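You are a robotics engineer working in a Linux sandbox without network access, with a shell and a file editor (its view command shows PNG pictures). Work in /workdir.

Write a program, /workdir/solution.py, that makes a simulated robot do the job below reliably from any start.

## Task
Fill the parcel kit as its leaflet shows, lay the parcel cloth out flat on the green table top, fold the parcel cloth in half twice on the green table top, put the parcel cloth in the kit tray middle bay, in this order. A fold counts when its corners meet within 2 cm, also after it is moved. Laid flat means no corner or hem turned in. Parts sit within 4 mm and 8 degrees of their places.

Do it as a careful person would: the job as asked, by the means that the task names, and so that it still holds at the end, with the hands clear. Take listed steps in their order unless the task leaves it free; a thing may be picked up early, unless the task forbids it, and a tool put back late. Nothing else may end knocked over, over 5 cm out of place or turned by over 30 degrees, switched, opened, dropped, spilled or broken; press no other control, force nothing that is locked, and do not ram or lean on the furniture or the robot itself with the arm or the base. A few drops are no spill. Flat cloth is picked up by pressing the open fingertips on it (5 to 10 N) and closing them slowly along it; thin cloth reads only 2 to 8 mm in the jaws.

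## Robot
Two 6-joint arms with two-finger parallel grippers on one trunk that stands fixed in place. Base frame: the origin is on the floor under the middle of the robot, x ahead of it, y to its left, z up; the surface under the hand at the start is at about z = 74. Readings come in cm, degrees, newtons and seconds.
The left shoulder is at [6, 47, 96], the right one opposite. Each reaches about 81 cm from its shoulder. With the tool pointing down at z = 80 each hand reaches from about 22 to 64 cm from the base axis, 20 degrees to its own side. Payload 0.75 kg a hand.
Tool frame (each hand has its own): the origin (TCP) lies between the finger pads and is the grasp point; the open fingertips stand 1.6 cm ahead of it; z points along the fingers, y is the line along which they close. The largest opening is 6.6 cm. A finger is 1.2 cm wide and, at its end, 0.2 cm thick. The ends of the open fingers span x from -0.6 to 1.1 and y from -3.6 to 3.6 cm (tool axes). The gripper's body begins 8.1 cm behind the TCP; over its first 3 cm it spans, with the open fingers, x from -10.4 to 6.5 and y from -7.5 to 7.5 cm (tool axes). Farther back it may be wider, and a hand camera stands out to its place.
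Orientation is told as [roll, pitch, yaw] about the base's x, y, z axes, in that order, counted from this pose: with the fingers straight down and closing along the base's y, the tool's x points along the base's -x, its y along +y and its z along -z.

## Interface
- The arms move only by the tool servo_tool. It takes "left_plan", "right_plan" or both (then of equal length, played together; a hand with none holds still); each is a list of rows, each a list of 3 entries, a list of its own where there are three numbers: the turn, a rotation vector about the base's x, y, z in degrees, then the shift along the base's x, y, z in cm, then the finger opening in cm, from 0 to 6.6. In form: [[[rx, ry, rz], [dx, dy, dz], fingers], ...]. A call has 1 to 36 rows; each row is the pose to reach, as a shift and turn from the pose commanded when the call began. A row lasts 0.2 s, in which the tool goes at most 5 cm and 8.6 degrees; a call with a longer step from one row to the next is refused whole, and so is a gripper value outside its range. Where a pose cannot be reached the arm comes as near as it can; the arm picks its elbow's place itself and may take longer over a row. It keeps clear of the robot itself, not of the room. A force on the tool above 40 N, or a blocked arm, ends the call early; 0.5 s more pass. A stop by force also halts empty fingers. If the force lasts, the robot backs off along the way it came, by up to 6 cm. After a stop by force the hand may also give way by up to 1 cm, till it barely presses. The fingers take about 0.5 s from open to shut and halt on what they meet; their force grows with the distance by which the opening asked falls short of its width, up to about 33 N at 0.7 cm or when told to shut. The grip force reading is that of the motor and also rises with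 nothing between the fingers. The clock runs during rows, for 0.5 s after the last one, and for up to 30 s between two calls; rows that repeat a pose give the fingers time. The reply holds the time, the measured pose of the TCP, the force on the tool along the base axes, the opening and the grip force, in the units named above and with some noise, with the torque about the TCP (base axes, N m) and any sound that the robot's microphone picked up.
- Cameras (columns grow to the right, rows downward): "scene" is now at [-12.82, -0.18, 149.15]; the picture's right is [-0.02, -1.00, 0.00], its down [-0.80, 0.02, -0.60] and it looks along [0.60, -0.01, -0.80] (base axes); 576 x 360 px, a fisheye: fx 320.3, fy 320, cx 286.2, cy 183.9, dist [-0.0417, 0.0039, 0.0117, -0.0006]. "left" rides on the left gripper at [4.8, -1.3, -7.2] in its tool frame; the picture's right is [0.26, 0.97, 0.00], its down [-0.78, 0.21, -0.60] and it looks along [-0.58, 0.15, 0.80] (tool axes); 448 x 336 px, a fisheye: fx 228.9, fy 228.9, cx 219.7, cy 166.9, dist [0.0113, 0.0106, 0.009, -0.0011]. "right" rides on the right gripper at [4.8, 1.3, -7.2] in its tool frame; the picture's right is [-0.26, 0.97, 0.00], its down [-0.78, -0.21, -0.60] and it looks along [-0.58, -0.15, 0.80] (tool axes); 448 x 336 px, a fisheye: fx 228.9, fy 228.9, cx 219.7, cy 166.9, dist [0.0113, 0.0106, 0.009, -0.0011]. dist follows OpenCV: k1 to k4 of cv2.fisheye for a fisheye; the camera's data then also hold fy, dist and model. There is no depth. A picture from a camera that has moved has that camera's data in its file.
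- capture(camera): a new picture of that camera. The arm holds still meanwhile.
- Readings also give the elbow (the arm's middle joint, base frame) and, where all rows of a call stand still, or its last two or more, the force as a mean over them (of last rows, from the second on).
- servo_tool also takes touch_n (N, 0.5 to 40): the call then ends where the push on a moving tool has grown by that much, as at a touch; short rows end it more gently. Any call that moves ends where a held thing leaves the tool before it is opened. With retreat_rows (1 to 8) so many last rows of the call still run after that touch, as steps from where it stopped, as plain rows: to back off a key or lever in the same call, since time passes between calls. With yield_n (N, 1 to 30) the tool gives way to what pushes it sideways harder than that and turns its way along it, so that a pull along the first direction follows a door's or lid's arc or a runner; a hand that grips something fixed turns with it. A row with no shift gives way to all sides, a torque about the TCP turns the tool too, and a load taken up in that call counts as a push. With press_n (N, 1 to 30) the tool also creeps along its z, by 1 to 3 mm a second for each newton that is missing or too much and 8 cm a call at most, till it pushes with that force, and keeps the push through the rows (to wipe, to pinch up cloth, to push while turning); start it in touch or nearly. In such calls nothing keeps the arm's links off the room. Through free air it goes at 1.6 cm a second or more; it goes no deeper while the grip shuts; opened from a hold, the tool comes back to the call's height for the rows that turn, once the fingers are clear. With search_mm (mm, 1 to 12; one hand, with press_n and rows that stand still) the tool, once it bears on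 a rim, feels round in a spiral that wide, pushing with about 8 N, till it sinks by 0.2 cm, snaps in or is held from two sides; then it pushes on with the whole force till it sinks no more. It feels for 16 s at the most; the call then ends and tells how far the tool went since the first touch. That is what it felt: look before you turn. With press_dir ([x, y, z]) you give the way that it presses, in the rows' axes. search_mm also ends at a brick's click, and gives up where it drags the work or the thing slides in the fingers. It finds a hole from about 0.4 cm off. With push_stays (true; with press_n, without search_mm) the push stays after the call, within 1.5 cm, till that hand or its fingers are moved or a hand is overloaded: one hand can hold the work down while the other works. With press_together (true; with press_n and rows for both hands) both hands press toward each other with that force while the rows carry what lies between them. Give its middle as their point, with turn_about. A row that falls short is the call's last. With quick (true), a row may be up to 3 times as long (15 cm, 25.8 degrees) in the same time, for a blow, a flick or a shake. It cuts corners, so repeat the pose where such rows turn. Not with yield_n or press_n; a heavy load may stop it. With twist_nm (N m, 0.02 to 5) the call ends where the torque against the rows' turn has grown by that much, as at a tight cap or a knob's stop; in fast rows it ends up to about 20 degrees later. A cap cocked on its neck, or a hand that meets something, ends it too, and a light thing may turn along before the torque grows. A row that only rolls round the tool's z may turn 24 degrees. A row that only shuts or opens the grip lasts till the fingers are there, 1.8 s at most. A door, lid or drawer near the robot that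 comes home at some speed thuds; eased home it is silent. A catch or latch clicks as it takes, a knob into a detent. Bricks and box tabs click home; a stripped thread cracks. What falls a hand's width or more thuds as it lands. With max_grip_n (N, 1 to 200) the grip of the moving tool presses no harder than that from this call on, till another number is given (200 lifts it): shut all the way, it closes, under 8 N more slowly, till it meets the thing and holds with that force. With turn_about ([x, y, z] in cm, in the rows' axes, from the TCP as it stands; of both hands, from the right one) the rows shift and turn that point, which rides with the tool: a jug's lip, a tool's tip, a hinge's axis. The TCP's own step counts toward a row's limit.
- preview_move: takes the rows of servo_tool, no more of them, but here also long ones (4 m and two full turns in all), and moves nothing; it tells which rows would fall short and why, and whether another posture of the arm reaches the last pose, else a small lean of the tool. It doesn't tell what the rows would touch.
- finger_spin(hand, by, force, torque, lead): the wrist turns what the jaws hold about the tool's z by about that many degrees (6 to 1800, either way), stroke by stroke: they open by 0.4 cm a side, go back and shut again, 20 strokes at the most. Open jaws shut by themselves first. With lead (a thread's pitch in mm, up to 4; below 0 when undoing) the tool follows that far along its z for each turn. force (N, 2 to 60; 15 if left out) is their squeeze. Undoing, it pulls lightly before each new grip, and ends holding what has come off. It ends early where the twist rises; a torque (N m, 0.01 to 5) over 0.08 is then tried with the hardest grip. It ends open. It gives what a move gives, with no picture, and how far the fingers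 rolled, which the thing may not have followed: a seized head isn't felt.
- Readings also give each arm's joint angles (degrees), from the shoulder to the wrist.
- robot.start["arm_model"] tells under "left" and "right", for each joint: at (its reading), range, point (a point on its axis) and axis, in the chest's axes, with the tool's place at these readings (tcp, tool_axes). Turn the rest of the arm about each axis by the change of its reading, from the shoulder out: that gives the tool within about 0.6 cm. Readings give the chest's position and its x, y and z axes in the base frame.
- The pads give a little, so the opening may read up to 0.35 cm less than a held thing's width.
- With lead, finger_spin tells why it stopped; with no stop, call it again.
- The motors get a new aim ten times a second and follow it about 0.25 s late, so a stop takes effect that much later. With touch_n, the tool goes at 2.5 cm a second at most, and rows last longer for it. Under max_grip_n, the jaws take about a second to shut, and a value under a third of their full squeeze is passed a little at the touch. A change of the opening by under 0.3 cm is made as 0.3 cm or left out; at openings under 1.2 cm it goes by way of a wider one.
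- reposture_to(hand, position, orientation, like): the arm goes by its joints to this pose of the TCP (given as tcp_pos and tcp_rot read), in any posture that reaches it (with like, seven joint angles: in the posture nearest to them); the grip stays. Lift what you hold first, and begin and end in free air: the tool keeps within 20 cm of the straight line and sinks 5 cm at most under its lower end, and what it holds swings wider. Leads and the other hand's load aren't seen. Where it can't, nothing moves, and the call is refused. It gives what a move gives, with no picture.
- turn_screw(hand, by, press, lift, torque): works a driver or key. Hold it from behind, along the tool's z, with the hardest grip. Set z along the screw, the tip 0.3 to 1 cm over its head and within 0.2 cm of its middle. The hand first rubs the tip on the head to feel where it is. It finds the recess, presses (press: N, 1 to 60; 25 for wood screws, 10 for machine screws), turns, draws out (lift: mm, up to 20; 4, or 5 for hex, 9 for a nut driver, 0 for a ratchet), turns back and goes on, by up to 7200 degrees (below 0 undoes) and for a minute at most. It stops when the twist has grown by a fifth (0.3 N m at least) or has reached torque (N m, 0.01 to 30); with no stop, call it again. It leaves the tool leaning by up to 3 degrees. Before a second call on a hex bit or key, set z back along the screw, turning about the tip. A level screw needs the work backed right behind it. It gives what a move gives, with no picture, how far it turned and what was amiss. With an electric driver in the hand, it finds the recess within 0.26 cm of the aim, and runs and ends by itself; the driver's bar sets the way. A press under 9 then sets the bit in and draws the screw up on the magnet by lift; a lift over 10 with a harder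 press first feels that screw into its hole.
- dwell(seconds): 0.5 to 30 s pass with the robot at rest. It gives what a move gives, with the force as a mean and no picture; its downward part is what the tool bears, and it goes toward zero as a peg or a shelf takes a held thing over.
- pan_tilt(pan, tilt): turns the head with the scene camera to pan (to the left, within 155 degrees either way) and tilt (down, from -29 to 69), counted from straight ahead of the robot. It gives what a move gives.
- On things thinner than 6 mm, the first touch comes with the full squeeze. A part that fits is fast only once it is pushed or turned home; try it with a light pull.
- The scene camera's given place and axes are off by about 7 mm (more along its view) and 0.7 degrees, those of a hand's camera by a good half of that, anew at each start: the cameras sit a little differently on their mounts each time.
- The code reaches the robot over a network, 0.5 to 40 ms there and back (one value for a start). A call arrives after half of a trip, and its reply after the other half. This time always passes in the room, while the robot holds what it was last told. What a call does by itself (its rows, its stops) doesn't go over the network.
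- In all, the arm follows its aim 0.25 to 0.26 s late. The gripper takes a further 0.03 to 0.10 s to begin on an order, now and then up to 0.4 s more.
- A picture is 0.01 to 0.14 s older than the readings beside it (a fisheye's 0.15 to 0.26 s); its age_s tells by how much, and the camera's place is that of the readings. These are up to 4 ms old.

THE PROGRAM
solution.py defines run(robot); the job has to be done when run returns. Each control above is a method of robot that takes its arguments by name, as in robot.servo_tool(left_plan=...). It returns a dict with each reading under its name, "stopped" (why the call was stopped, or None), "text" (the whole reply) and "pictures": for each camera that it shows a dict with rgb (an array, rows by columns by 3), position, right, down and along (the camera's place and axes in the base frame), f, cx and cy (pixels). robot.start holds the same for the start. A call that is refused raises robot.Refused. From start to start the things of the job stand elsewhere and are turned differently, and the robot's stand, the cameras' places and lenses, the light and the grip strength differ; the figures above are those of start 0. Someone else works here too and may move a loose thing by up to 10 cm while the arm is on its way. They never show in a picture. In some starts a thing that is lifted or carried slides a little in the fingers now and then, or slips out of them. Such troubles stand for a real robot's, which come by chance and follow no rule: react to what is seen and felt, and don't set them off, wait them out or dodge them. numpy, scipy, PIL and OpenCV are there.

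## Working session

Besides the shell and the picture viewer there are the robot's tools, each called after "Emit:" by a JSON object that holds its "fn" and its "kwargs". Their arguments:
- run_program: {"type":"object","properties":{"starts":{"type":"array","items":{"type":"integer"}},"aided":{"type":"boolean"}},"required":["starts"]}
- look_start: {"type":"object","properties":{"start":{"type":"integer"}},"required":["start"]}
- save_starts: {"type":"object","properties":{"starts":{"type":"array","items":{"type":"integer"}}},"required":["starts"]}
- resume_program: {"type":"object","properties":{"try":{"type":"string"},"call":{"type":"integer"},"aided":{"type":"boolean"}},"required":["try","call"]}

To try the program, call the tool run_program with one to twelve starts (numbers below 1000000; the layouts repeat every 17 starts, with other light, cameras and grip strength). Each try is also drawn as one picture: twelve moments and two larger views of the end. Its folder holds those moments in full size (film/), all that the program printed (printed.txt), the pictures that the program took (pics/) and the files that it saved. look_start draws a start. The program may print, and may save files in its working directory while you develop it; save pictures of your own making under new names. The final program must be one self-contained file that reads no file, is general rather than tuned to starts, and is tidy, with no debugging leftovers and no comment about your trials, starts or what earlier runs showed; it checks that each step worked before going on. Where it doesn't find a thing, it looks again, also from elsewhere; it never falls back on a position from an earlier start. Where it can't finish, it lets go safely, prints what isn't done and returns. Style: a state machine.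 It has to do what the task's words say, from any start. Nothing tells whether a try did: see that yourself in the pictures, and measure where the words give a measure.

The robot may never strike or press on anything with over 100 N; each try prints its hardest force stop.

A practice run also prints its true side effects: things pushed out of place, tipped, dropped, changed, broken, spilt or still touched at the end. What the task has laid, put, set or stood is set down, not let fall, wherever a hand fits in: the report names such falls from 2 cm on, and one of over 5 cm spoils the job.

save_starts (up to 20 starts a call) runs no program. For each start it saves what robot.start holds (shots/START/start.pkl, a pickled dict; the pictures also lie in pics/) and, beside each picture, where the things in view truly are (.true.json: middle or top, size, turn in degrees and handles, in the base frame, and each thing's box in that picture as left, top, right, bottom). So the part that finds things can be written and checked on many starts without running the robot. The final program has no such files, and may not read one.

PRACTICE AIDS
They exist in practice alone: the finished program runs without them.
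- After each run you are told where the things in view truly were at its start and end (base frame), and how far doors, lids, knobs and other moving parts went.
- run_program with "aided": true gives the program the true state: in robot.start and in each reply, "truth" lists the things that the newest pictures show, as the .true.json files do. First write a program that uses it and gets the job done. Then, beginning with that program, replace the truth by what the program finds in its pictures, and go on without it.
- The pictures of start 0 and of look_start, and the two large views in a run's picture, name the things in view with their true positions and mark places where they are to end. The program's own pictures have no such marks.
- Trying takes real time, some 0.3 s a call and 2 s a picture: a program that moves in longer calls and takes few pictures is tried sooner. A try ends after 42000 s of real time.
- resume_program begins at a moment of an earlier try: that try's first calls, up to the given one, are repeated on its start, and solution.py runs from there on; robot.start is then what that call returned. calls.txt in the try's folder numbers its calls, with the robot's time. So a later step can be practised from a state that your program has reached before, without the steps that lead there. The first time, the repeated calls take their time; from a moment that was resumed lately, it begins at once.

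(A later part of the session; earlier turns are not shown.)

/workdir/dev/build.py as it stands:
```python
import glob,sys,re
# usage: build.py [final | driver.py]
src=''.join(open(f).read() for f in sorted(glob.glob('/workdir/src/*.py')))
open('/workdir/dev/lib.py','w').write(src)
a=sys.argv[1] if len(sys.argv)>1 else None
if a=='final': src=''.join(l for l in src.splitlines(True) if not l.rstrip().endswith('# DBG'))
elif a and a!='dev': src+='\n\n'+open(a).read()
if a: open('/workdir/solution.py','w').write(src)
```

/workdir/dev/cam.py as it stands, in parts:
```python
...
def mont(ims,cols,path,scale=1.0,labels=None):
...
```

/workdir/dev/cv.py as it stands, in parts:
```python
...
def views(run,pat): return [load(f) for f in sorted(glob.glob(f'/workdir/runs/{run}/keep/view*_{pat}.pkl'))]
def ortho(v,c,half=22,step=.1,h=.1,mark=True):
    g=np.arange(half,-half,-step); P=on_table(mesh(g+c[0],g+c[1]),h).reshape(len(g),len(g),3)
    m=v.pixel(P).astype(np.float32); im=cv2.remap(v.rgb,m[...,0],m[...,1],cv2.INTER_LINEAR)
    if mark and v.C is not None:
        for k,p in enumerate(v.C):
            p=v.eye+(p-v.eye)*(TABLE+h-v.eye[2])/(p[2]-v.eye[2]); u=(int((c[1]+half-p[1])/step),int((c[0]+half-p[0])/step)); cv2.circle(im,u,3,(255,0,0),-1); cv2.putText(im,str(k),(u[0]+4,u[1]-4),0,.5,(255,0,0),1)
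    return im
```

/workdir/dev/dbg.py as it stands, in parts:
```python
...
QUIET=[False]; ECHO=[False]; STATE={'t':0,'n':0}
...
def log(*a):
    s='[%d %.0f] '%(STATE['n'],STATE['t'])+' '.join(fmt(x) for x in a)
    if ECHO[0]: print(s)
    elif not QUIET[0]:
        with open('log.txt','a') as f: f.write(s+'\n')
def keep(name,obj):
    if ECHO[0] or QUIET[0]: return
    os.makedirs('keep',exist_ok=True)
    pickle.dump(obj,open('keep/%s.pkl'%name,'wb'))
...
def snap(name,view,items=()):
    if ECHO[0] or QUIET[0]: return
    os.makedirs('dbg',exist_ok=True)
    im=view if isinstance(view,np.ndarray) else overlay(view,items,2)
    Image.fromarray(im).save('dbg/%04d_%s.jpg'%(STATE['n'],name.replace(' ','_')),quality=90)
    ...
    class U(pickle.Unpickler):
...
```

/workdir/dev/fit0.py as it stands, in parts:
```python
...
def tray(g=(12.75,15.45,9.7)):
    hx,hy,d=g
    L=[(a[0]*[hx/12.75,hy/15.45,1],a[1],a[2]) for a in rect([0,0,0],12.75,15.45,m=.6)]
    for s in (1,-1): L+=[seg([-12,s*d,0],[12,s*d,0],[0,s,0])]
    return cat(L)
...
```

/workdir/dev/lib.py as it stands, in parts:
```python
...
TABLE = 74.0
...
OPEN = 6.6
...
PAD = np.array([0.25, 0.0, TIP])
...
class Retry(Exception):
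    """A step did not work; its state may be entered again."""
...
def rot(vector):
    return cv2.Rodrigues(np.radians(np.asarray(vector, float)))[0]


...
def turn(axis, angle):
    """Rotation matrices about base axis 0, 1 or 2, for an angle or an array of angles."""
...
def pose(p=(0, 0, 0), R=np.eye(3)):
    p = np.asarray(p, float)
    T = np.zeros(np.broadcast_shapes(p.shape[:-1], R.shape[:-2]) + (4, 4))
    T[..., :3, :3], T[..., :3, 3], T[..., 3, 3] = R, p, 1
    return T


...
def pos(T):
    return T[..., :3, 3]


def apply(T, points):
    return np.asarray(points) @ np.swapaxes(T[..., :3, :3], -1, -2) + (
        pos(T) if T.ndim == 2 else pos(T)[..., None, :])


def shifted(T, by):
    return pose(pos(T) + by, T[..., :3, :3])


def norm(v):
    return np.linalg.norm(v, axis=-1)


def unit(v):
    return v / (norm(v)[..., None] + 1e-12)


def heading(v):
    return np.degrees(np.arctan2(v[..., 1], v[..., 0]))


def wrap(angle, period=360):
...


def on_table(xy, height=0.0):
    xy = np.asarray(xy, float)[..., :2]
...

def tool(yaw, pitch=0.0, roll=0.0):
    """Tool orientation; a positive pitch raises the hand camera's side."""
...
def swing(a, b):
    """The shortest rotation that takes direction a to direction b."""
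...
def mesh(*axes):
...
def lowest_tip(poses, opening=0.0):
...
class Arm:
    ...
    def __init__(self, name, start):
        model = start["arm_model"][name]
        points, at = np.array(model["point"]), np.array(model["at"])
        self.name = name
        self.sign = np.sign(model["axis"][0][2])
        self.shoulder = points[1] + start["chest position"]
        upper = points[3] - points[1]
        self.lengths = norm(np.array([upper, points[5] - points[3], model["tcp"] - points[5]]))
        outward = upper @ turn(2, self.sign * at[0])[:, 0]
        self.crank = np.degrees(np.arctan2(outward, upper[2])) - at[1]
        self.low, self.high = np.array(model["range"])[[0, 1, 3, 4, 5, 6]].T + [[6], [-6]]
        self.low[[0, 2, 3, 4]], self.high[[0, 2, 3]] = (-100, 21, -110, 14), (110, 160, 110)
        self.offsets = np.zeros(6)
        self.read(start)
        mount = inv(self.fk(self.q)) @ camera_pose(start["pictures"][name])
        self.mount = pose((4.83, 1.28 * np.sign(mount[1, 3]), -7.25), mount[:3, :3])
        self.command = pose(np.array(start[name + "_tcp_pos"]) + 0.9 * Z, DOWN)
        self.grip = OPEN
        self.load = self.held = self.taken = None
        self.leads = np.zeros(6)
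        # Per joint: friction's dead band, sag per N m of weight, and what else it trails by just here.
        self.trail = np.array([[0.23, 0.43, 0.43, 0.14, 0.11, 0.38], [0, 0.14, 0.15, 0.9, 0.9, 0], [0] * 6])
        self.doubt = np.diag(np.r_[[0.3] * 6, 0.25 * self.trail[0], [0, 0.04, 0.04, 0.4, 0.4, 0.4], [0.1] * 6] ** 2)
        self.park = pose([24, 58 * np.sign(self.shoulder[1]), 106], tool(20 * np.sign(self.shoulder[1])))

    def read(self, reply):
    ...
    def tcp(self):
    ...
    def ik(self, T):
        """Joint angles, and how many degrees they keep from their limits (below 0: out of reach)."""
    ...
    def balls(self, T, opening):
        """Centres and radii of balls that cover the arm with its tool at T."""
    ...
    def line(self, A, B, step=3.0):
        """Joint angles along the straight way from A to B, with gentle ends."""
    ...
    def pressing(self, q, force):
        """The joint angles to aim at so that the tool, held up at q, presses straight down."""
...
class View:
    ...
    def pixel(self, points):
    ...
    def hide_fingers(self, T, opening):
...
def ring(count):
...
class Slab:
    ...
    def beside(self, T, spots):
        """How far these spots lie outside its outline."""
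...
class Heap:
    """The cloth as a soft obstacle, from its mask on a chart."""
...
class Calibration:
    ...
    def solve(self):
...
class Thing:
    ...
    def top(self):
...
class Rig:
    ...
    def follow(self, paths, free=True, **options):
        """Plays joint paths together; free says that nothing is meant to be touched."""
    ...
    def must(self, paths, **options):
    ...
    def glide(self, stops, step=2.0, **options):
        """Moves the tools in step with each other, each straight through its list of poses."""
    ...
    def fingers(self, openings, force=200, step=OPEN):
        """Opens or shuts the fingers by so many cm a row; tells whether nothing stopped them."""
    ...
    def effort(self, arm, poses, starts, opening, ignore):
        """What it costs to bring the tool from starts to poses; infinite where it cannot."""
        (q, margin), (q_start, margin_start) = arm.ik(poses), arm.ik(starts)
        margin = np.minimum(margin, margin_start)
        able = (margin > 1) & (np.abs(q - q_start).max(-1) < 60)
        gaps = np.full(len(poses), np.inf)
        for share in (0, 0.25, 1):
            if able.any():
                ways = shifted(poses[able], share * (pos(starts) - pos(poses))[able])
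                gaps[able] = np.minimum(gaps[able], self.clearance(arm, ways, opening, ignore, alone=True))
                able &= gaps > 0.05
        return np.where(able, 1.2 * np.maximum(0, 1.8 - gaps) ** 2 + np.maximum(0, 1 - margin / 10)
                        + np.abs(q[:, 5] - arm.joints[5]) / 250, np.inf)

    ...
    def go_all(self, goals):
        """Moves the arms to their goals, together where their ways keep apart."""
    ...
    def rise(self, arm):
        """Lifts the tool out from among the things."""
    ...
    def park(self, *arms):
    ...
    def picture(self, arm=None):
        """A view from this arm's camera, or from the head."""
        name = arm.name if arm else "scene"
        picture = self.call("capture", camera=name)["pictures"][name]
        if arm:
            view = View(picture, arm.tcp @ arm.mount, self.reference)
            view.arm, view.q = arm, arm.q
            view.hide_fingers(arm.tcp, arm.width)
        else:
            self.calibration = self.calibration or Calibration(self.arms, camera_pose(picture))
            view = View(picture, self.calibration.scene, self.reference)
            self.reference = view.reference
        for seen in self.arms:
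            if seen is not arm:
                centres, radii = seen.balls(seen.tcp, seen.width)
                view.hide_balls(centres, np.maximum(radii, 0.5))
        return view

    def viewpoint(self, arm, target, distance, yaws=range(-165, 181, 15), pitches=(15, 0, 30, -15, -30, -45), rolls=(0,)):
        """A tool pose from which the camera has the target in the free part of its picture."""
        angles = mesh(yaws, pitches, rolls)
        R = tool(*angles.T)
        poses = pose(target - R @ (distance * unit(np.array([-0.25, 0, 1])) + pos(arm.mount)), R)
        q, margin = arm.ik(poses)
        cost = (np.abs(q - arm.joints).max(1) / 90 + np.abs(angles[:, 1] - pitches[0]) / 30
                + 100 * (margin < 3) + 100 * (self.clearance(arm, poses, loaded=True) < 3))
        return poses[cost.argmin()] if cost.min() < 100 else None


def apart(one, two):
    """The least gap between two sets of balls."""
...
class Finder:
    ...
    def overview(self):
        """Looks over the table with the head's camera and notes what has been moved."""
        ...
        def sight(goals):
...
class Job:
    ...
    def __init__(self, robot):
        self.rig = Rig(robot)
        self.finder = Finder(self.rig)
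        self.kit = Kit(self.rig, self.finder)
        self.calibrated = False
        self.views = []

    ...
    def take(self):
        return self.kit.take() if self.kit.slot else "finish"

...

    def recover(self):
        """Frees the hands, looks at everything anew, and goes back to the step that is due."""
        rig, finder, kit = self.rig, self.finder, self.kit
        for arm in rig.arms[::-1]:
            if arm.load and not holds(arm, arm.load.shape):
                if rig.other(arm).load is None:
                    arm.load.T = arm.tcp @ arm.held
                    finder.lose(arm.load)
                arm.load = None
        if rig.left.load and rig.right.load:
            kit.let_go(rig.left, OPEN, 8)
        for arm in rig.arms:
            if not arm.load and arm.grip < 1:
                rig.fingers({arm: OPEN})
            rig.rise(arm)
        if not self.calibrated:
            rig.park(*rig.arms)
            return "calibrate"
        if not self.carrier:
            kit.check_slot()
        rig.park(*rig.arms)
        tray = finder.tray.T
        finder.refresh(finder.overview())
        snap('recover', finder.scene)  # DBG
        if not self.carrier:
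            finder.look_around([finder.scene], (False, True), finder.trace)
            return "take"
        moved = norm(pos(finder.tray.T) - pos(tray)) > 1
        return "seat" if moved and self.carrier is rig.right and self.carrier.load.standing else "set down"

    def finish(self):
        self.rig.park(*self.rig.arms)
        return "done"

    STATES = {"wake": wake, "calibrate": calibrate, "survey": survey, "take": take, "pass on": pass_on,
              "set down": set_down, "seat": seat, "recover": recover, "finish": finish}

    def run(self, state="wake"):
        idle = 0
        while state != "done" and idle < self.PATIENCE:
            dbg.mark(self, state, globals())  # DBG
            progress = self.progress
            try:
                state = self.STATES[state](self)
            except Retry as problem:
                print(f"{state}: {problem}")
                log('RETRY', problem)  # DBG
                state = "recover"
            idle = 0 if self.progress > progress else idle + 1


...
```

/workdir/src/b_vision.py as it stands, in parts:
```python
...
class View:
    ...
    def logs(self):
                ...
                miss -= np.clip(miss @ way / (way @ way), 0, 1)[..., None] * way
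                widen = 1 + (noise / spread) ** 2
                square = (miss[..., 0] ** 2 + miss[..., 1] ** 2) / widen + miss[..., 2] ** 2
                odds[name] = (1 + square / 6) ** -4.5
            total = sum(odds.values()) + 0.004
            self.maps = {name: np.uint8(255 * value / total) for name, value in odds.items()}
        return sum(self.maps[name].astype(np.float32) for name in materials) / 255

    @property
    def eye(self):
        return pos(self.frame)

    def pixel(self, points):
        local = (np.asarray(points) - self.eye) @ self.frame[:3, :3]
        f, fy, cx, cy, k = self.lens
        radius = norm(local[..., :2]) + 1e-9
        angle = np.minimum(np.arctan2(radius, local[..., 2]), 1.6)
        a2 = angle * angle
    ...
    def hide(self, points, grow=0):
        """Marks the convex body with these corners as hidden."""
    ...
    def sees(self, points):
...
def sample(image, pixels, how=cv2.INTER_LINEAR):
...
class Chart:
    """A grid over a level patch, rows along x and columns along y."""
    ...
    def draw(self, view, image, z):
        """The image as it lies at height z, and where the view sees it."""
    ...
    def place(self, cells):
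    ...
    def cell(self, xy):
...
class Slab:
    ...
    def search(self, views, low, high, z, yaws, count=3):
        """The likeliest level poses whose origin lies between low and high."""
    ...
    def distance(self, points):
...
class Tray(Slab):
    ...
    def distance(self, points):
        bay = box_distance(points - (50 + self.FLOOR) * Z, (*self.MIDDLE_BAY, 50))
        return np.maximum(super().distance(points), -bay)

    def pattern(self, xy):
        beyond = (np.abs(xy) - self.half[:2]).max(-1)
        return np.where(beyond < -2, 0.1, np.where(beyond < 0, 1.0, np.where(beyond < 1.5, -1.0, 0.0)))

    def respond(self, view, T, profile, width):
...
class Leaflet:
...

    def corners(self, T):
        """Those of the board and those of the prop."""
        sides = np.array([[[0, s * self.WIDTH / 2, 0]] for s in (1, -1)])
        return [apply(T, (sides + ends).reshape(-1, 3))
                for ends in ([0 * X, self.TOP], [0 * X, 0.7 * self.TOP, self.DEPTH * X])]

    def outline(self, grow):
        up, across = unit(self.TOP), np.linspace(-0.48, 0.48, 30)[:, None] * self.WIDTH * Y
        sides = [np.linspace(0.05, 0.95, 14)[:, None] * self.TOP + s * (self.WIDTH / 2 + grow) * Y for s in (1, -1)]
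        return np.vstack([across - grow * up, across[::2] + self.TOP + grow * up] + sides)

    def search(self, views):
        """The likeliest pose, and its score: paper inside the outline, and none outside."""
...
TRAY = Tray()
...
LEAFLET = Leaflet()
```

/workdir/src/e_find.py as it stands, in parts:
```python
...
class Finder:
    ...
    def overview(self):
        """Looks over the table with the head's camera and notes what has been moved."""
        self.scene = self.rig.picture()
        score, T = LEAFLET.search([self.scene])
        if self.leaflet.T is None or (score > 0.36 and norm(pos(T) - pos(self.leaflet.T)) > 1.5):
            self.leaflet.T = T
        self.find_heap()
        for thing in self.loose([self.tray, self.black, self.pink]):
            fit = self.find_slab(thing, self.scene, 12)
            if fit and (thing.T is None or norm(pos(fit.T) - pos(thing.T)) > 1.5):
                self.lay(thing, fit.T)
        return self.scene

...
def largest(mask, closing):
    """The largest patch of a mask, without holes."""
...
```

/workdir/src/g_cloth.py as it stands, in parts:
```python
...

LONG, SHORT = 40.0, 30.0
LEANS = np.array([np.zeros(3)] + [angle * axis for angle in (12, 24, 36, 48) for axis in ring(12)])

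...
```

```bash
cd /workdir && python3 - <<'E'
s=open('src/b_vision.py').read()
a=s.index('    def corners(self, T):\n        """Those of the board'); b=s.index('    def outline(self, grow):')
s=s[:a]+'''    def pieces(self):
        """The corners of convex pieces that cover it."""
        ends = np.linspace(-0.5, 0.5, 5)[:, None, None] * self.WIDTH * Y + [0 * X, self.TOP, self.DEPTH * X]
        return [np.vstack(pair) for pair in zip(ends, ends[1:])]

'''+s[b:]
s=s.replace('''        return np.maximum(super().distance(points), -bay)
''','''        return np.maximum(super().distance(points), -bay)

    def pieces(self):
        """The corners of convex pieces that cover it when it is filled."""
        return [mesh((-12.9, 12.9), (-15.6, 15.6), (-3, 0)), mesh((-11, 11), (-14.3, 14.3), (0, 6.6))]
''')
s=s.replace('''    @property
    def eye(self):''','''    def covered(self):
        """For each pixel, how surely it shows something other than the green top."""
        return np.clip((self.logs()[..., 0] - np.float32(self.reference[0]) - 0.15) / 0.2, 0, 1)

    @property
    def eye(self):''')
open('src/b_vision.py','w').write(s)
s=open('src/e_find.py').read()
s=s.replace("score > 0.36 and","score > 0.27 and")
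open('src/e_find.py','w').write(s)
E
cat > src/e_outline.py <<'E'
# ---------------------------------------------------------------- seeing the cloth

LONG, SHORT = 41.5, 29.1


class Corner:
    """A tip of the cloth's outline, the heading into the cloth there, and how like a free corner it is."""

    def __init__(self, point, inward, score):
        self.point, self.inward, self.score = on_table(point), inward, score


class Outline:
    """What some views show of the cloth on the table."""

    STEP = 0.2

    def __init__(self, views, front):
        chart = self.chart = Chart((front + 0.3, -48), (front + 58, 40), self.STEP)
        total, weights = 0, 1e-6
        for view in views:
            values, seen = chart.draw(view, view.covered(), TABLE + 0.15)
            weight = seen * (view.lens[0] / norm(on_table(chart.xy) - view.eye)) ** 2 * (4 - 3 * values)
            total, weights = total + weight * values, weights + weight
        self.values, self.seen = np.float32(total / weights), np.uint8(weights > 1e-3)
        self.mask = largest(cv2.morphologyEx(np.uint8(self.values > 0.5), cv2.MORPH_OPEN, np.ones((3, 3))), 3)
        self.area = self.mask.sum() * self.STEP ** 2
        if self.area < 25:
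            raise Retry("the cloth is not in view")
        cells = cv2.findContours(np.uint8(self.mask), cv2.RETR_EXTERNAL, cv2.CHAIN_APPROX_NONE)[0][0][:, 0, ::-1]
        rim = chart.place(np.vstack([cells, cells[:1]]))
        arcs = np.r_[0, np.cumsum(norm(np.diff(rim, axis=0)))]
        rim = np.stack([np.interp(np.arange(0, arcs[-1], self.STEP), arcs, column) for column in rim.T], -1)
        self.rim = sum(np.roll(rim, k, 0) for k in (-1, 0, 1)) / 3
        self.sure = self.at(cv2.erode(self.seen, np.ones((5, 5)), borderValue=0), self.rim) > 0
        self.middle = on_table(chart.xy[self.mask].mean(0))

    def at(self, image, points):
        return sample(image, self.chart.cell(points)[..., ::-1])

    def corners(self):
        """The tips of the outline, the likeliest corners first."""
        rim, count = self.rim, len(self.rim)
        sides, bows, straights, gaps = [], [], [], []
        for sense in (1, -1):
            arcs = rim[(np.arange(count)[:, None] + sense * np.arange(4, 50)) % count]
            side = unit(arcs[:, 12:17].mean(1) - arcs[:, :3].mean(1))
            across = side[:, ::-1] * (1, -1)
            offsets = np.abs(((arcs - arcs[:, :3].mean(1)[:, None]) * across[:, None]).sum(-1))
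            sides.append(side)
            bows.append(offsets[:, :18].max(1))
            straights.append(np.cumprod(offsets < 0.3 + 0.015 * np.arange(46), 1).mean(1))
            gaps.append(((rim - arcs[:, :3].mean(1)) * across).sum(-1))
        angles = np.degrees(np.arccos(np.clip((sides[0] * sides[1]).sum(-1), -1, 1)))
        inward = unit(sides[0] + sides[1])
        scores = (np.exp(-0.5 * ((angles - 88) / 16) ** 2) / (1 + (np.hypot(*bows) / 0.45) ** 2)
                  / (1 + (np.hypot(*gaps) / 0.35) ** 2) * (0.3 + 0.7 * np.sqrt(straights[0] * straights[1])))
        scores = np.maximum(scores * (0.3 + 0.7 * self.sure), 0.04 * (1 - angles / 160))
        scores *= self.at(np.uint8(self.mask), rim + 1.5 * inward) > 0
        corners = []
        while scores.max() > 0.005:
            k = scores.argmax()
            corners.append(Corner(rim[k] - 0.15 * inward[k], heading(inward[k]), scores[k]))
            scores[norm(rim - rim[k]) < 3] = 0
        return corners

    def border(self, a, b, shares, reach):
        """How far the border lies to the right of the line from a to b, at these shares of it; nan where unseen."""
        steps = np.linspace(-reach, reach, 81)
        points = (a + shares[:, None] * (b - a))[:, None] + steps[:, None] * np.cross(unit(b - a), Z)
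        values = self.at(self.values, points)
        inside = np.minimum.accumulate(np.maximum.accumulate(values[:, ::-1], 1)[:, ::-1], 1)
        known = (self.at(self.seen, points) > 0).all(1) & (inside[:, 0] > 0.9) & (inside[:, -1] < 0.1)
        return np.where(known, reach * (2 * inside.mean(1) - 1), np.nan)

    def quad(self):
        """The corners, anticlockwise, at which the outline's four straight sides meet."""
        corners = on_table(cv2.boxPoints(cv2.minAreaRect(np.float32(self.rim))))
        corners = corners[np.argsort(heading(corners - corners.mean(0)))]
        shares = np.linspace(0.12, 0.88, 30)
        for reach in (2.0, 0.8):
            lines = []
            for a, b in zip(corners, np.roll(corners, -1, 0)):
                ends = straight(shares, self.border(a, b, shares, reach))
                a, b = np.array([a, b]) + np.nan_to_num(ends)[:, None] * np.cross(unit(b - a), Z)
                lines.append(np.cross([*a[:2], 1], [*b[:2], 1]))
            meets = np.cross(np.roll(lines, 1, 0), lines)
            corners = on_table(meets[:, :2] / meets[:, 2:])
        return corners

    def fault(self, size, over, under):
        """What keeps the outline from being a rectangle of this size, within these margins; None if nothing."""
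        quad = self.quad()
        sides = norm(np.roll(quad, -1, 0) - quad)
        misses = sides - np.tile(size if sides[0] > sides[1] else size[::-1], 2)
        polygon = np.float32(quad[:, :2])
        depths = np.array([cv2.pointPolygonTest(polygon, point, True) for point in self.rim[self.sure].tolist()])
        clear = norm(self.rim[self.sure][:, None] - polygon).min(1) > 4
        tips = [min([9] + [norm(c.point - corner) for c in self.corners() if c.score > 0.1]) for corner in quad]
        log('shape', sides, 'area', self.area / np.prod(size), 'depths', depths.min(), depths[clear].max(), 'tips', tips, 'sure', self.sure.mean())  # DBG
        if misses.max() > over or misses.min() < -under:
            return f"it measures {sides[::2].mean():.1f} by {sides[1::2].mean():.1f} cm"
        if max(-depths.min(), depths[clear].max()) > 1.3:
            return "a side is not straight"
        if max(tips) > 2.8:
            return "a corner is turned in"
        return None


def straight(shares, values):
    """The values at shares 0 and 1 of a straight line through the known values, outliers left aside."""
    known = np.isfinite(values)
    if known.sum() < 4:
        return np.full(2, np.nan)
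    factors, values = np.stack([1 - shares, shares], -1)[known], values[known]
    ends = np.full(2, np.median(values))
    for scale in (0.6, 0.3, 0.2, 0.2):
        weights = 1 / (1 + ((values - factors @ ends) / scale) ** 2)
        ends = np.linalg.solve(factors.T * weights @ factors + 0.02 * np.array([[1, -1], [-1, 1]]), factors.T @ (weights * values))
    return ends

E
sed -i 's/^LONG, SHORT = 40.0, 30.0\n//' src/g_cloth.py && python3 - <<'E'
s=open('/workdir/src/g_cloth.py').read().replace("LONG, SHORT = 40.0, 30.0\n","")
open('/workdir/src/g_cloth.py','w').write(s)
E
python3 dev/build.py; cd dev; cat >> cv.py <<'E'
def masked(vs,leaf):
    for v in vs:
        for p in LEAFLET.pieces(): v.hide(apply(leaf,p),2)
        for p in TRAY.pieces(): v.hide(apply(v.d['tray'],p),2)
    return vs
def show(o,vs,c,H=27,marks=()):
    st=H/195; g=np.arange(H,-H,-st); P=on_table(mesh(g+c[0],g+c[1]),.15).reshape(len(g),len(g),3); acc=0;w=0
    for v in vs:
        k=v.sees(P)*(1/norm(P-v.eye))**8; acc=acc+k[...,None]*ortho(v,c,H,st,.15,False); w=w+k
    im=np.ascontiguousarray(np.uint8(acc/(w[...,None]+1e-40))[:390,:390]); U=lambda p:(int(round((c[1]+H-p[1])/st)),int(round((c[0]+H-p[0])/st)))
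    for p,s in zip(o.rim,o.sure): cv2.circle(im,U(p),0,(0,0,255) if s else (255,0,255))
    if getattr(vs[0],'C',None) is not None:
        for p in vs[0].C: cv2.circle(im,U(p),3,(255,0,0),-1)
    for k in o.corners()[:6]:
        cv2.line(im,U(k.point),U(k.point+2.3*turn(2,k.inward)[:,0]),(0,255,255),1); cv2.putText(im,'%d'%(100*k.score),U(k.point+(1,0,0)),0,.45,(255,255,0),1)
    for p in marks: cv2.drawMarker(im,U(p),(255,255,255),0,8)
    return im
E
cat > t18.py <<'E'
from cv import *
import time
ims=[];lab=[]
for pat in sys.argv[1:]:
  for s in (0,1,2,3,4,5,6,8,10,13,15,16):
    h=views(f'010_start{s}','heap'); leaf=LEAFLET.search(h[:1])[1]; vs=views(f'010_start{s}',pat)[-3:]
    if not vs: continue
    masked(vs,leaf); t=time.process_time(); o=Outline(vs,max(17.9,vs[0].d['tray'][0,3]-17.3))
    if pat=='flat': print(s,o.fault((LONG,SHORT),1.2,1.2),'%.2f'%(time.process_time()-t))
    ims.append(show(o,vs,o.middle,20 if pat=='heap' else 25)); lab.append(str(s))
mont(ims,4,'/workdir/pics/a.png',1.0,lab)
E
python3 t18.py heap
```

```text
(no output)
```

View /workdir/pics/a.png

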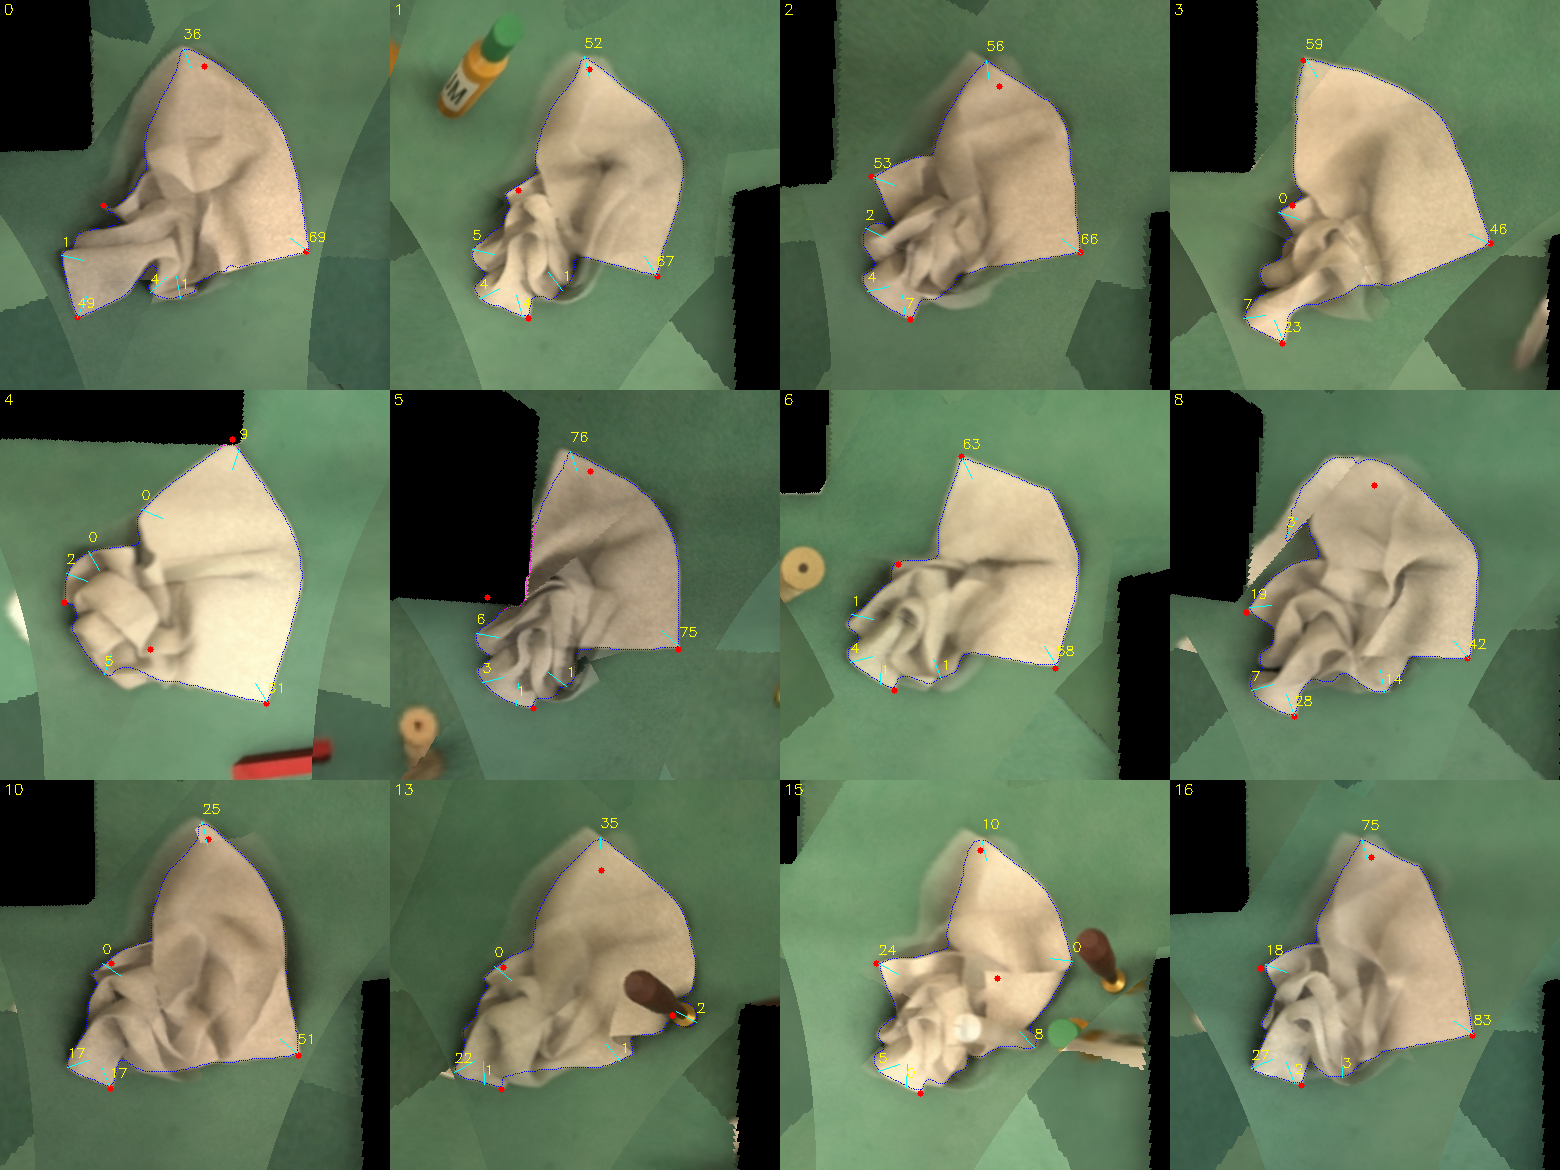

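```bash
cd /workdir && python3 - <<'E'
s=open('src/b_vision.py').read()
s=s.replace("ends = np.linspace(-0.5, 0.5, 5)[:, None, None] * self.WIDTH * Y + [0 * X, self.TOP, self.DEPTH * X]","ends = np.linspace(-0.53, 0.53, 5)[:, None, None] * self.WIDTH * Y + [-0.3 * X, self.TOP + Z, self.DEPTH * X]")
open('src/b_vision.py','w').write(s)
E
python3 dev/build.py; cd dev; python3 t18.py flat
```

```text
[0 0] shape [31.43 47.64 32.1  46.61] area 1.01 depths -1.23 5.91 tips (9 2.64 9 6.56) sure 0.86
0 it measures 31.8 by 47.1 cm 0.15
[0 0] shape [27.64 27.98 29.22 29.78] area 0.64 depths -0.51 3.04 tips (0.33 0.60 9 9) sure 0.84
1 it measures 28.4 by 28.9 cm 0.14
[0 0] shape [29.12 28.27 29.04 28.35] area 0.60 depths -1.32 4.25 tips (9 2.39 4.79 9) sure 1.00
2 it measures 29.1 by 28.3 cm 0.14
[0 0] shape [29.14 41.43 29.4  40.67] area 0.98 depths -0.26 0.70 tips (9 0.41 0.84 2.89) sure 0.89
3 a corner is turned in 0.15
[0 0] shape [24.31 25.92 23.42 30.08] area 0.44 depths -0.73 4.79 tips (9 1.30 3.39 9) sure 0.81
5 it measures 23.9 by 28.0 cm 0.13
[0 0] shape [28.59 27.9  30.4  35.48] area 0.66 depths -0.63 6.43 tips (0.62 0.84 3.68 9) sure 0.99
6 it measures 29.5 by 31.7 cm 0.13
[0 0] shape [26.9  40.95 27.01 41.13] area 0.92 depths -0.41 0.40 tips (0.46 0.82 1.04 0.49) sure 0.99
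8 it measures 27.0 by 41.0 cm 0.14
[0 0] shape [29.2  36.48 24.59 40.34] area 0.75 depths -1.18 4.91 tips (1.00 0.91 5.66 0.15) sure 0.98
10 it measures 26.9 by 38.4 cm 0.12
[0 0] shape [26.53 30.22 26.27 31.85] area 0.65 depths -0.96 2.94 tips (0.94 0.41 1.58 9) sure 0.91
13 it measures 26.4 by 31.0 cm 0.12
[0 0] shape [23.79 29.66 27.03 32.38] area 0.51 depths -1.10 7.47 tips (9 4.51 0.42 1.71) sure 0.90
15 it measures 25.4 by 31.0 cm 0.11
[0 0] shape [28.18 25.05 24.97 26.78] area 0.54 depths -1.14 3.03 tips (0.77 1.59 2.58 9) sure 1.00
16 it measures 26.6 by 25.9 cm 0.13
```

View /workdir/pics/a.png

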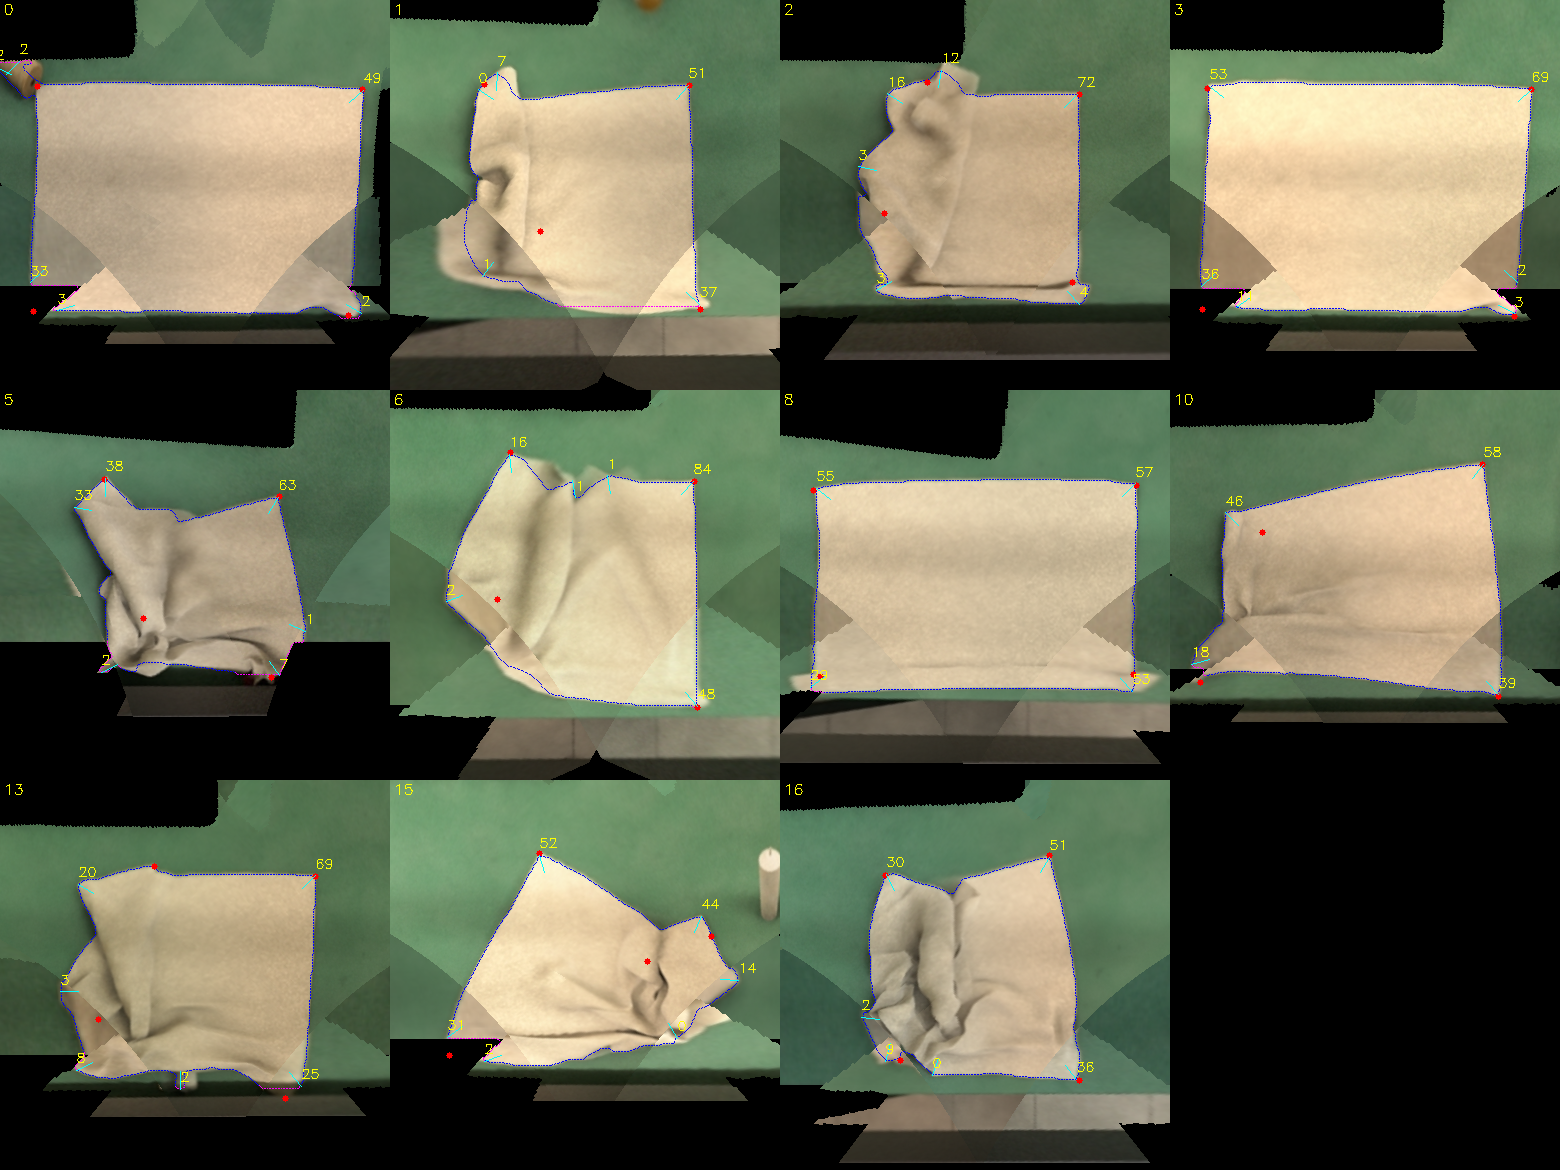

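```bash
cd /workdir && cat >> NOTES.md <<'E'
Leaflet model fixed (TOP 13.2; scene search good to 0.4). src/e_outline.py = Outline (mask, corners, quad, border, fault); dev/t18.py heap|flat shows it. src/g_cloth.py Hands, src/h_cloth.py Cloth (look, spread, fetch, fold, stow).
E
cat > src/g_cloth.py <<'E'
# ---------------------------------------------------------------- handling cloth

LEANS = np.array([np.zeros(3)] + [angle * axis for angle in (12, 24, 36, 48) for axis in ring(12)])


def trailing(end, away, length, drag, slack=0.0):
    """Stops that lay hanging cloth down so that it trails from end in the direction away.

    Its tail is first dragged a little; the slack is piled up halfway along.
    """
    shares, piled = np.array([[1.0, 1.0, 0.75, 0.5, 0.5, 0.25, 0.1, 0.0], [1, 1, 1, 1, 0, 0, 0, 0]])[..., None]
    length -= slack
    stops = (end + ((length + drag) * shares - 0.09 * length * np.sin(np.pi * shares)) * away
             + (length * shares + slack * piled) * Z)
    stops[0] += 2.5 * Z
    return stops


def upright_yaw(T):
    return heading(swing(T[:3, 2], -Z) @ T[:3, 1]) - 90


class Grab:
    """Where a hand pinches cloth, the heading along which it closes, and the stops it is carried through.

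    A stop is a place for the fingertips; spins are the hand's turns about the vertical there.
    """

    def __init__(self, point, closing, opening, stops=(), spins=0.0, slack=0):
        self.point, self.closing, self.opening, self.slack = on_table(point), closing, opening, slack
        self.stops, self.spins = stops, spins * np.ones(len(stops))


class Hands:
    """Pinches cloth with one hand or both, and carries it."""

    def __init__(self, rig, cloth):
        self.rig, self.cloth = rig, cloth

    @property
    def holding(self):
        return [arm for arm in self.rig.arms if arm.grip == 0 and not arm.load and arm.width > 0.07]

    # ------------------------------------------------------------ planning

    def stances(self, arm, point, yaw):
        """Poses and costs for holding the fingertips at a point."""
        R = np.array([rot(lean) for lean in LEANS]) @ tool(yaw)
        poses = pose(point - R @ PAD, R)
        return poses, (norm(LEANS) / 30) ** 2 + self.rig.effort(arm, poses, poses, 1.5, [self.cloth])

    def pinches(self, arm, grab):
        """For each yaw at which the hand can pinch: that yaw, and the poses and costs."""
        pitches = np.arange(-48, 49, 8)
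        for flip, off in mesh((-90, 90), np.arange(-grab.slack, grab.slack + 1, 15)):
            yaw = grab.closing + flip + off
            R = tool(yaw, pitches)
            poses = pose(grab.point - R @ PAD, R)
            poses[:, 2, 3] += TABLE - lowest_tip(poses)
            costs = (pitches / 28) ** 2 + (off / 25) ** 2 + self.rig.effort(
                arm, poses, shifted(poses, 5 * Z), grab.opening, [self.cloth])
            if np.isfinite(costs).any():
                yield yaw, poses, costs

    def ease(self, arm, grab):
        return min((costs.min() for _, _, costs in self.pinches(arm, grab)), default=np.inf)

    def courses(self, arm, grab):
        """For each yaw at which the hand can pinch: the poses and costs at the pinch and at each stop."""
        for yaw, poses, costs in self.pinches(arm, grab):
            course = [(poses, costs)]
            for stop, spin in zip(grab.stops, grab.spins):
                if np.isfinite(course[-1][1]).any():
                    course.append(self.stances(arm, stop, yaw + spin))
            if np.isfinite(course[-1][1]).any():
                yield course

    def together(self, choices, before, opening=1.5):
        """The cheapest cost and poses, one of each hand's choices, that keep the hands apart."""
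        ranked = []
        for arm, (poses, costs) in choices.items():
            if before:
                jumps = np.abs(arm.ik(poses)[0] - arm.ik(before[arm])[0]).max(1)
                costs = np.where(jumps < 150, costs + norm(poses[:, :3, 2] - before[arm][:3, 2]), np.inf)
            best = np.argsort(costs)[:min(20, np.isfinite(costs).sum())]
            centres, radii = arm.balls(poses[best], opening)
            ranked.append([(costs[k], poses[k], (own, radii)) for k, own in zip(best, centres)])
        for entries in sorted(itertools.product(*ranked), key=lambda entries: sum(e[0] for e in entries)):
            if len(entries) == 1 or apart(entries[0][2], entries[1][2]) > 2.0:
                return sum(e[0] for e in entries), {arm: e[1] for arm, e in zip(choices, entries)}
        return np.inf, None

    def plan(self, grabs):
        """The cost, and the hands' poses at the pinch and at each stop."""
        def least(courses):
            return sum(costs.min() * (0.2 if k else 1) for course in courses for k, (_, costs) in enumerate(course))

        best = (np.inf, None)
        options = itertools.product(*(list(self.courses(arm, grab)) for arm, grab in grabs.items()))
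        for courses in sorted(options, key=least)[:25]:
            total, plan = 0, []
            for choices in zip(*courses):
                if max(total, least(courses)) < best[0]:
                    cost, poses = self.together(dict(zip(grabs, choices)), plan and plan[-1],
                                                1.5 if plan else max(g.opening for g in grabs.values()))
                    total += cost * (0.2 if plan else 1)
                    plan.append(poses)
            if len(plan) == len(courses[0]) and total < best[0]:
                best = (total, plan)
        return best

    def onward(self, stops, spins=0.0):
        """The poses that take the hands on from where they are through these stops."""
        plan = [{arm: arm.tcp for arm in stops}]
        for spin, *points in zip(spins * np.ones(len(next(iter(stops.values())))), *stops.values()):
            choices = {arm: self.stances(arm, point, upright_yaw(arm.tcp) + spin) for arm, point in zip(stops, points)}
            plan.append(self.together(choices, plan[-1])[1])
            if not plan[-1]:
                raise Retry("the hands cannot carry the cloth that way")
        return plan[1:]

    # ------------------------------------------------------------ moving

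    def hover(self, grabs, poses):
        for arm, grab in grabs.items():
            arm.grip = grab.opening
        above = {arm: shifted(T, 5 * Z) for arm, T in poses.items()}
        goals = {arm: arm.park for arm in self.rig.arms if norm(pos(arm.tcp) - pos(arm.park)) > 3} | above
        crowded = len(above) == 2 and apart(*(arm.balls(T, OPEN) for arm, T in above.items())) < 7
        if crowded:
            middle = np.mean([pos(T) for T in above.values()], 0)
            goals = {arm: shifted(T, 1.5 * unit(pos(T) - middle) + 5 * unit(arm.shoulder - pos(T)) + 3 * Z)
                     for arm, T in above.items()}
        self.rig.go_all(goals)
        if crowded:
            self.rig.glide({arm: [T] for arm, T in above.items()})

    def press(self, poses, force):
        """Presses the fingertips down at these poses."""
        def push(poses):
            self.rig.must({arm: np.array([arm.pressing(arm.ik(T)[0], share * force) for share in (0, 0.4, 0.8, 1)])
                           for arm, T in poses.items()}, free=False)

        push(poses)
        low = {arm: shifted(T, (arm.tcp[2, 3] - T[2, 3]) * Z) for arm, T in poses.items() if arm.tcp[2, 3] < T[2, 3] - 0.2}
        if low:
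            push(low)
        log('pressed', [(pos(a.tcp) - pos(T), a.force, a.tcp[2, 1] * 57) for a, T in poses.items()])  # DBG

    def pinch(self, poses, force=8):
        """Presses the open fingers on the cloth and gathers a pleat between them."""
        self.rig.glide({arm: [shifted(T, 1.0 * Z)] for arm, T in poses.items()})
        self.rig.glide({arm: [shifted(T, 0.3 * Z)] for arm, T in poses.items()}, 0.6, free=False)
        self.press(poses, force)
        self.rig.fingers({arm: 0 for arm in poses}, step=0.55)
        log('shut', [(pos(a.tcp) - pos(T), a.force, a.width) for a, T in poses.items()])  # DBG

    def lift(self, arms, height):
        """Raises the fingertips to this height, whether or not the pleats stay in them."""
        for _ in range(2):
            paths = {arm: self.rig.way(arm, [shifted(arm.tcp, (TABLE + height - lowest_tip(arm.tcp)) * Z)], 0.9)
                     for arm in arms}
            if not self.rig.follow(paths, free=False):
                break
        log('lifted', [a.width for a in arms])  # DBG

    def take(self, poses, opening, least=0.07):
        """Pinches until each hand holds cloth of at least this thickness."""
        for attempt in range(3):
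            self.pinch(poses, 8 + 2 * attempt)
            self.lift(poses, 1.8)
            poses = {arm: T for arm, T in poses.items() if arm.width < (least if attempt < 2 else 0.07)}
            if not poses:
                return
            self.rig.fingers({arm: opening + 0.6 * (attempt + 1) for arm in poses})
        raise Retry("a pinch caught no cloth")

    def carry(self, plan, step=2.0):
        self.rig.glide({arm: [poses[arm] for poses in plan] for arm in plan[0]}, step, free=False)
        if len(self.holding) < len(plan[0]):
            raise Retry("the cloth has left the fingers")

    def stretch(self, poses):
        """Draws the hands apart along y until the cloth holds them back; tells how far apart they are then."""
        left, right = self.rig.arms
        for _ in range(22):
            poses = {left: shifted(poses[left], 0.8 * Y), right: shifted(poses[right], -0.8 * Y)}
            self.carry([poses], 1.0)
            lag = (poses[left] - poses[right] - left.tcp + right.tcp)[1, 3]
            if lag > 0.6:
                break
        return norm(apply(left.tcp, PAD) - apply(right.tcp, PAD))

    def release(self, arms, opening, floor=None):
        """Lets go; on a floor, the opening fingers press on it and smooth their pleats out."""
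        if floor:
            self.press({arm: shifted(arm.tcp, (floor - lowest_tip(arm.tcp)) * Z) for arm in arms}, 6)
        self.rig.fingers({arm: opening for arm in arms}, step=0.9)
        self.rig.glide({arm: [shifted(arm.tcp, 2 * Z), shifted(arm.tcp, 9 * Z)] for arm in arms}, 1.8)

E
cat > src/h_cloth.py <<'E'
# ---------------------------------------------------------------- laying out, folding and stowing the cloth

class Cloth:
    """Spreads the cloth by its corners, folds it by lifting it at the crease, and lays it in the tray."""

    SIZES = ((LONG, SHORT), (SHORT, LONG / 2), (LONG / 2, SHORT / 2))
    LAYER = 0.65

    def __init__(self, rig, finder):
        self.rig, self.finder = rig, finder
        self.hands = Hands(rig, finder.cloth)
        self.outline = self.scene = self.expected = None
        self.lengthwise = self.tail = None
        self.openings = []
        self.rounds = 0
        self.stowed = False

    @property
    def board(self):
        """Where the leaflet begins, behind the place for the cloth."""
        return apply(self.finder.leaflet.T, [[0, -LEAFLET.WIDTH / 2, 0], [0, 8, 0]])[:, 0].min()

    # ------------------------------------------------------------ looking

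    def picture(self, arm=None):
        view = self.rig.picture(arm)
        for thing in (self.finder.leaflet, self.finder.tray):
            for piece in thing.shape.pieces():
                view.hide(apply(thing.T, piece), 2)
        dbg.view(self, view)  # DBG
        return view

    def seen(self, *views):
        return Outline(views, self.finder.front)

    def look(self):
        """Looks at the cloth from both sides, and again wherever its border was hidden."""
        rig, finder = self.rig, self.finder
        points, self.expected = self.expected, None
        for arm in rig.arms:
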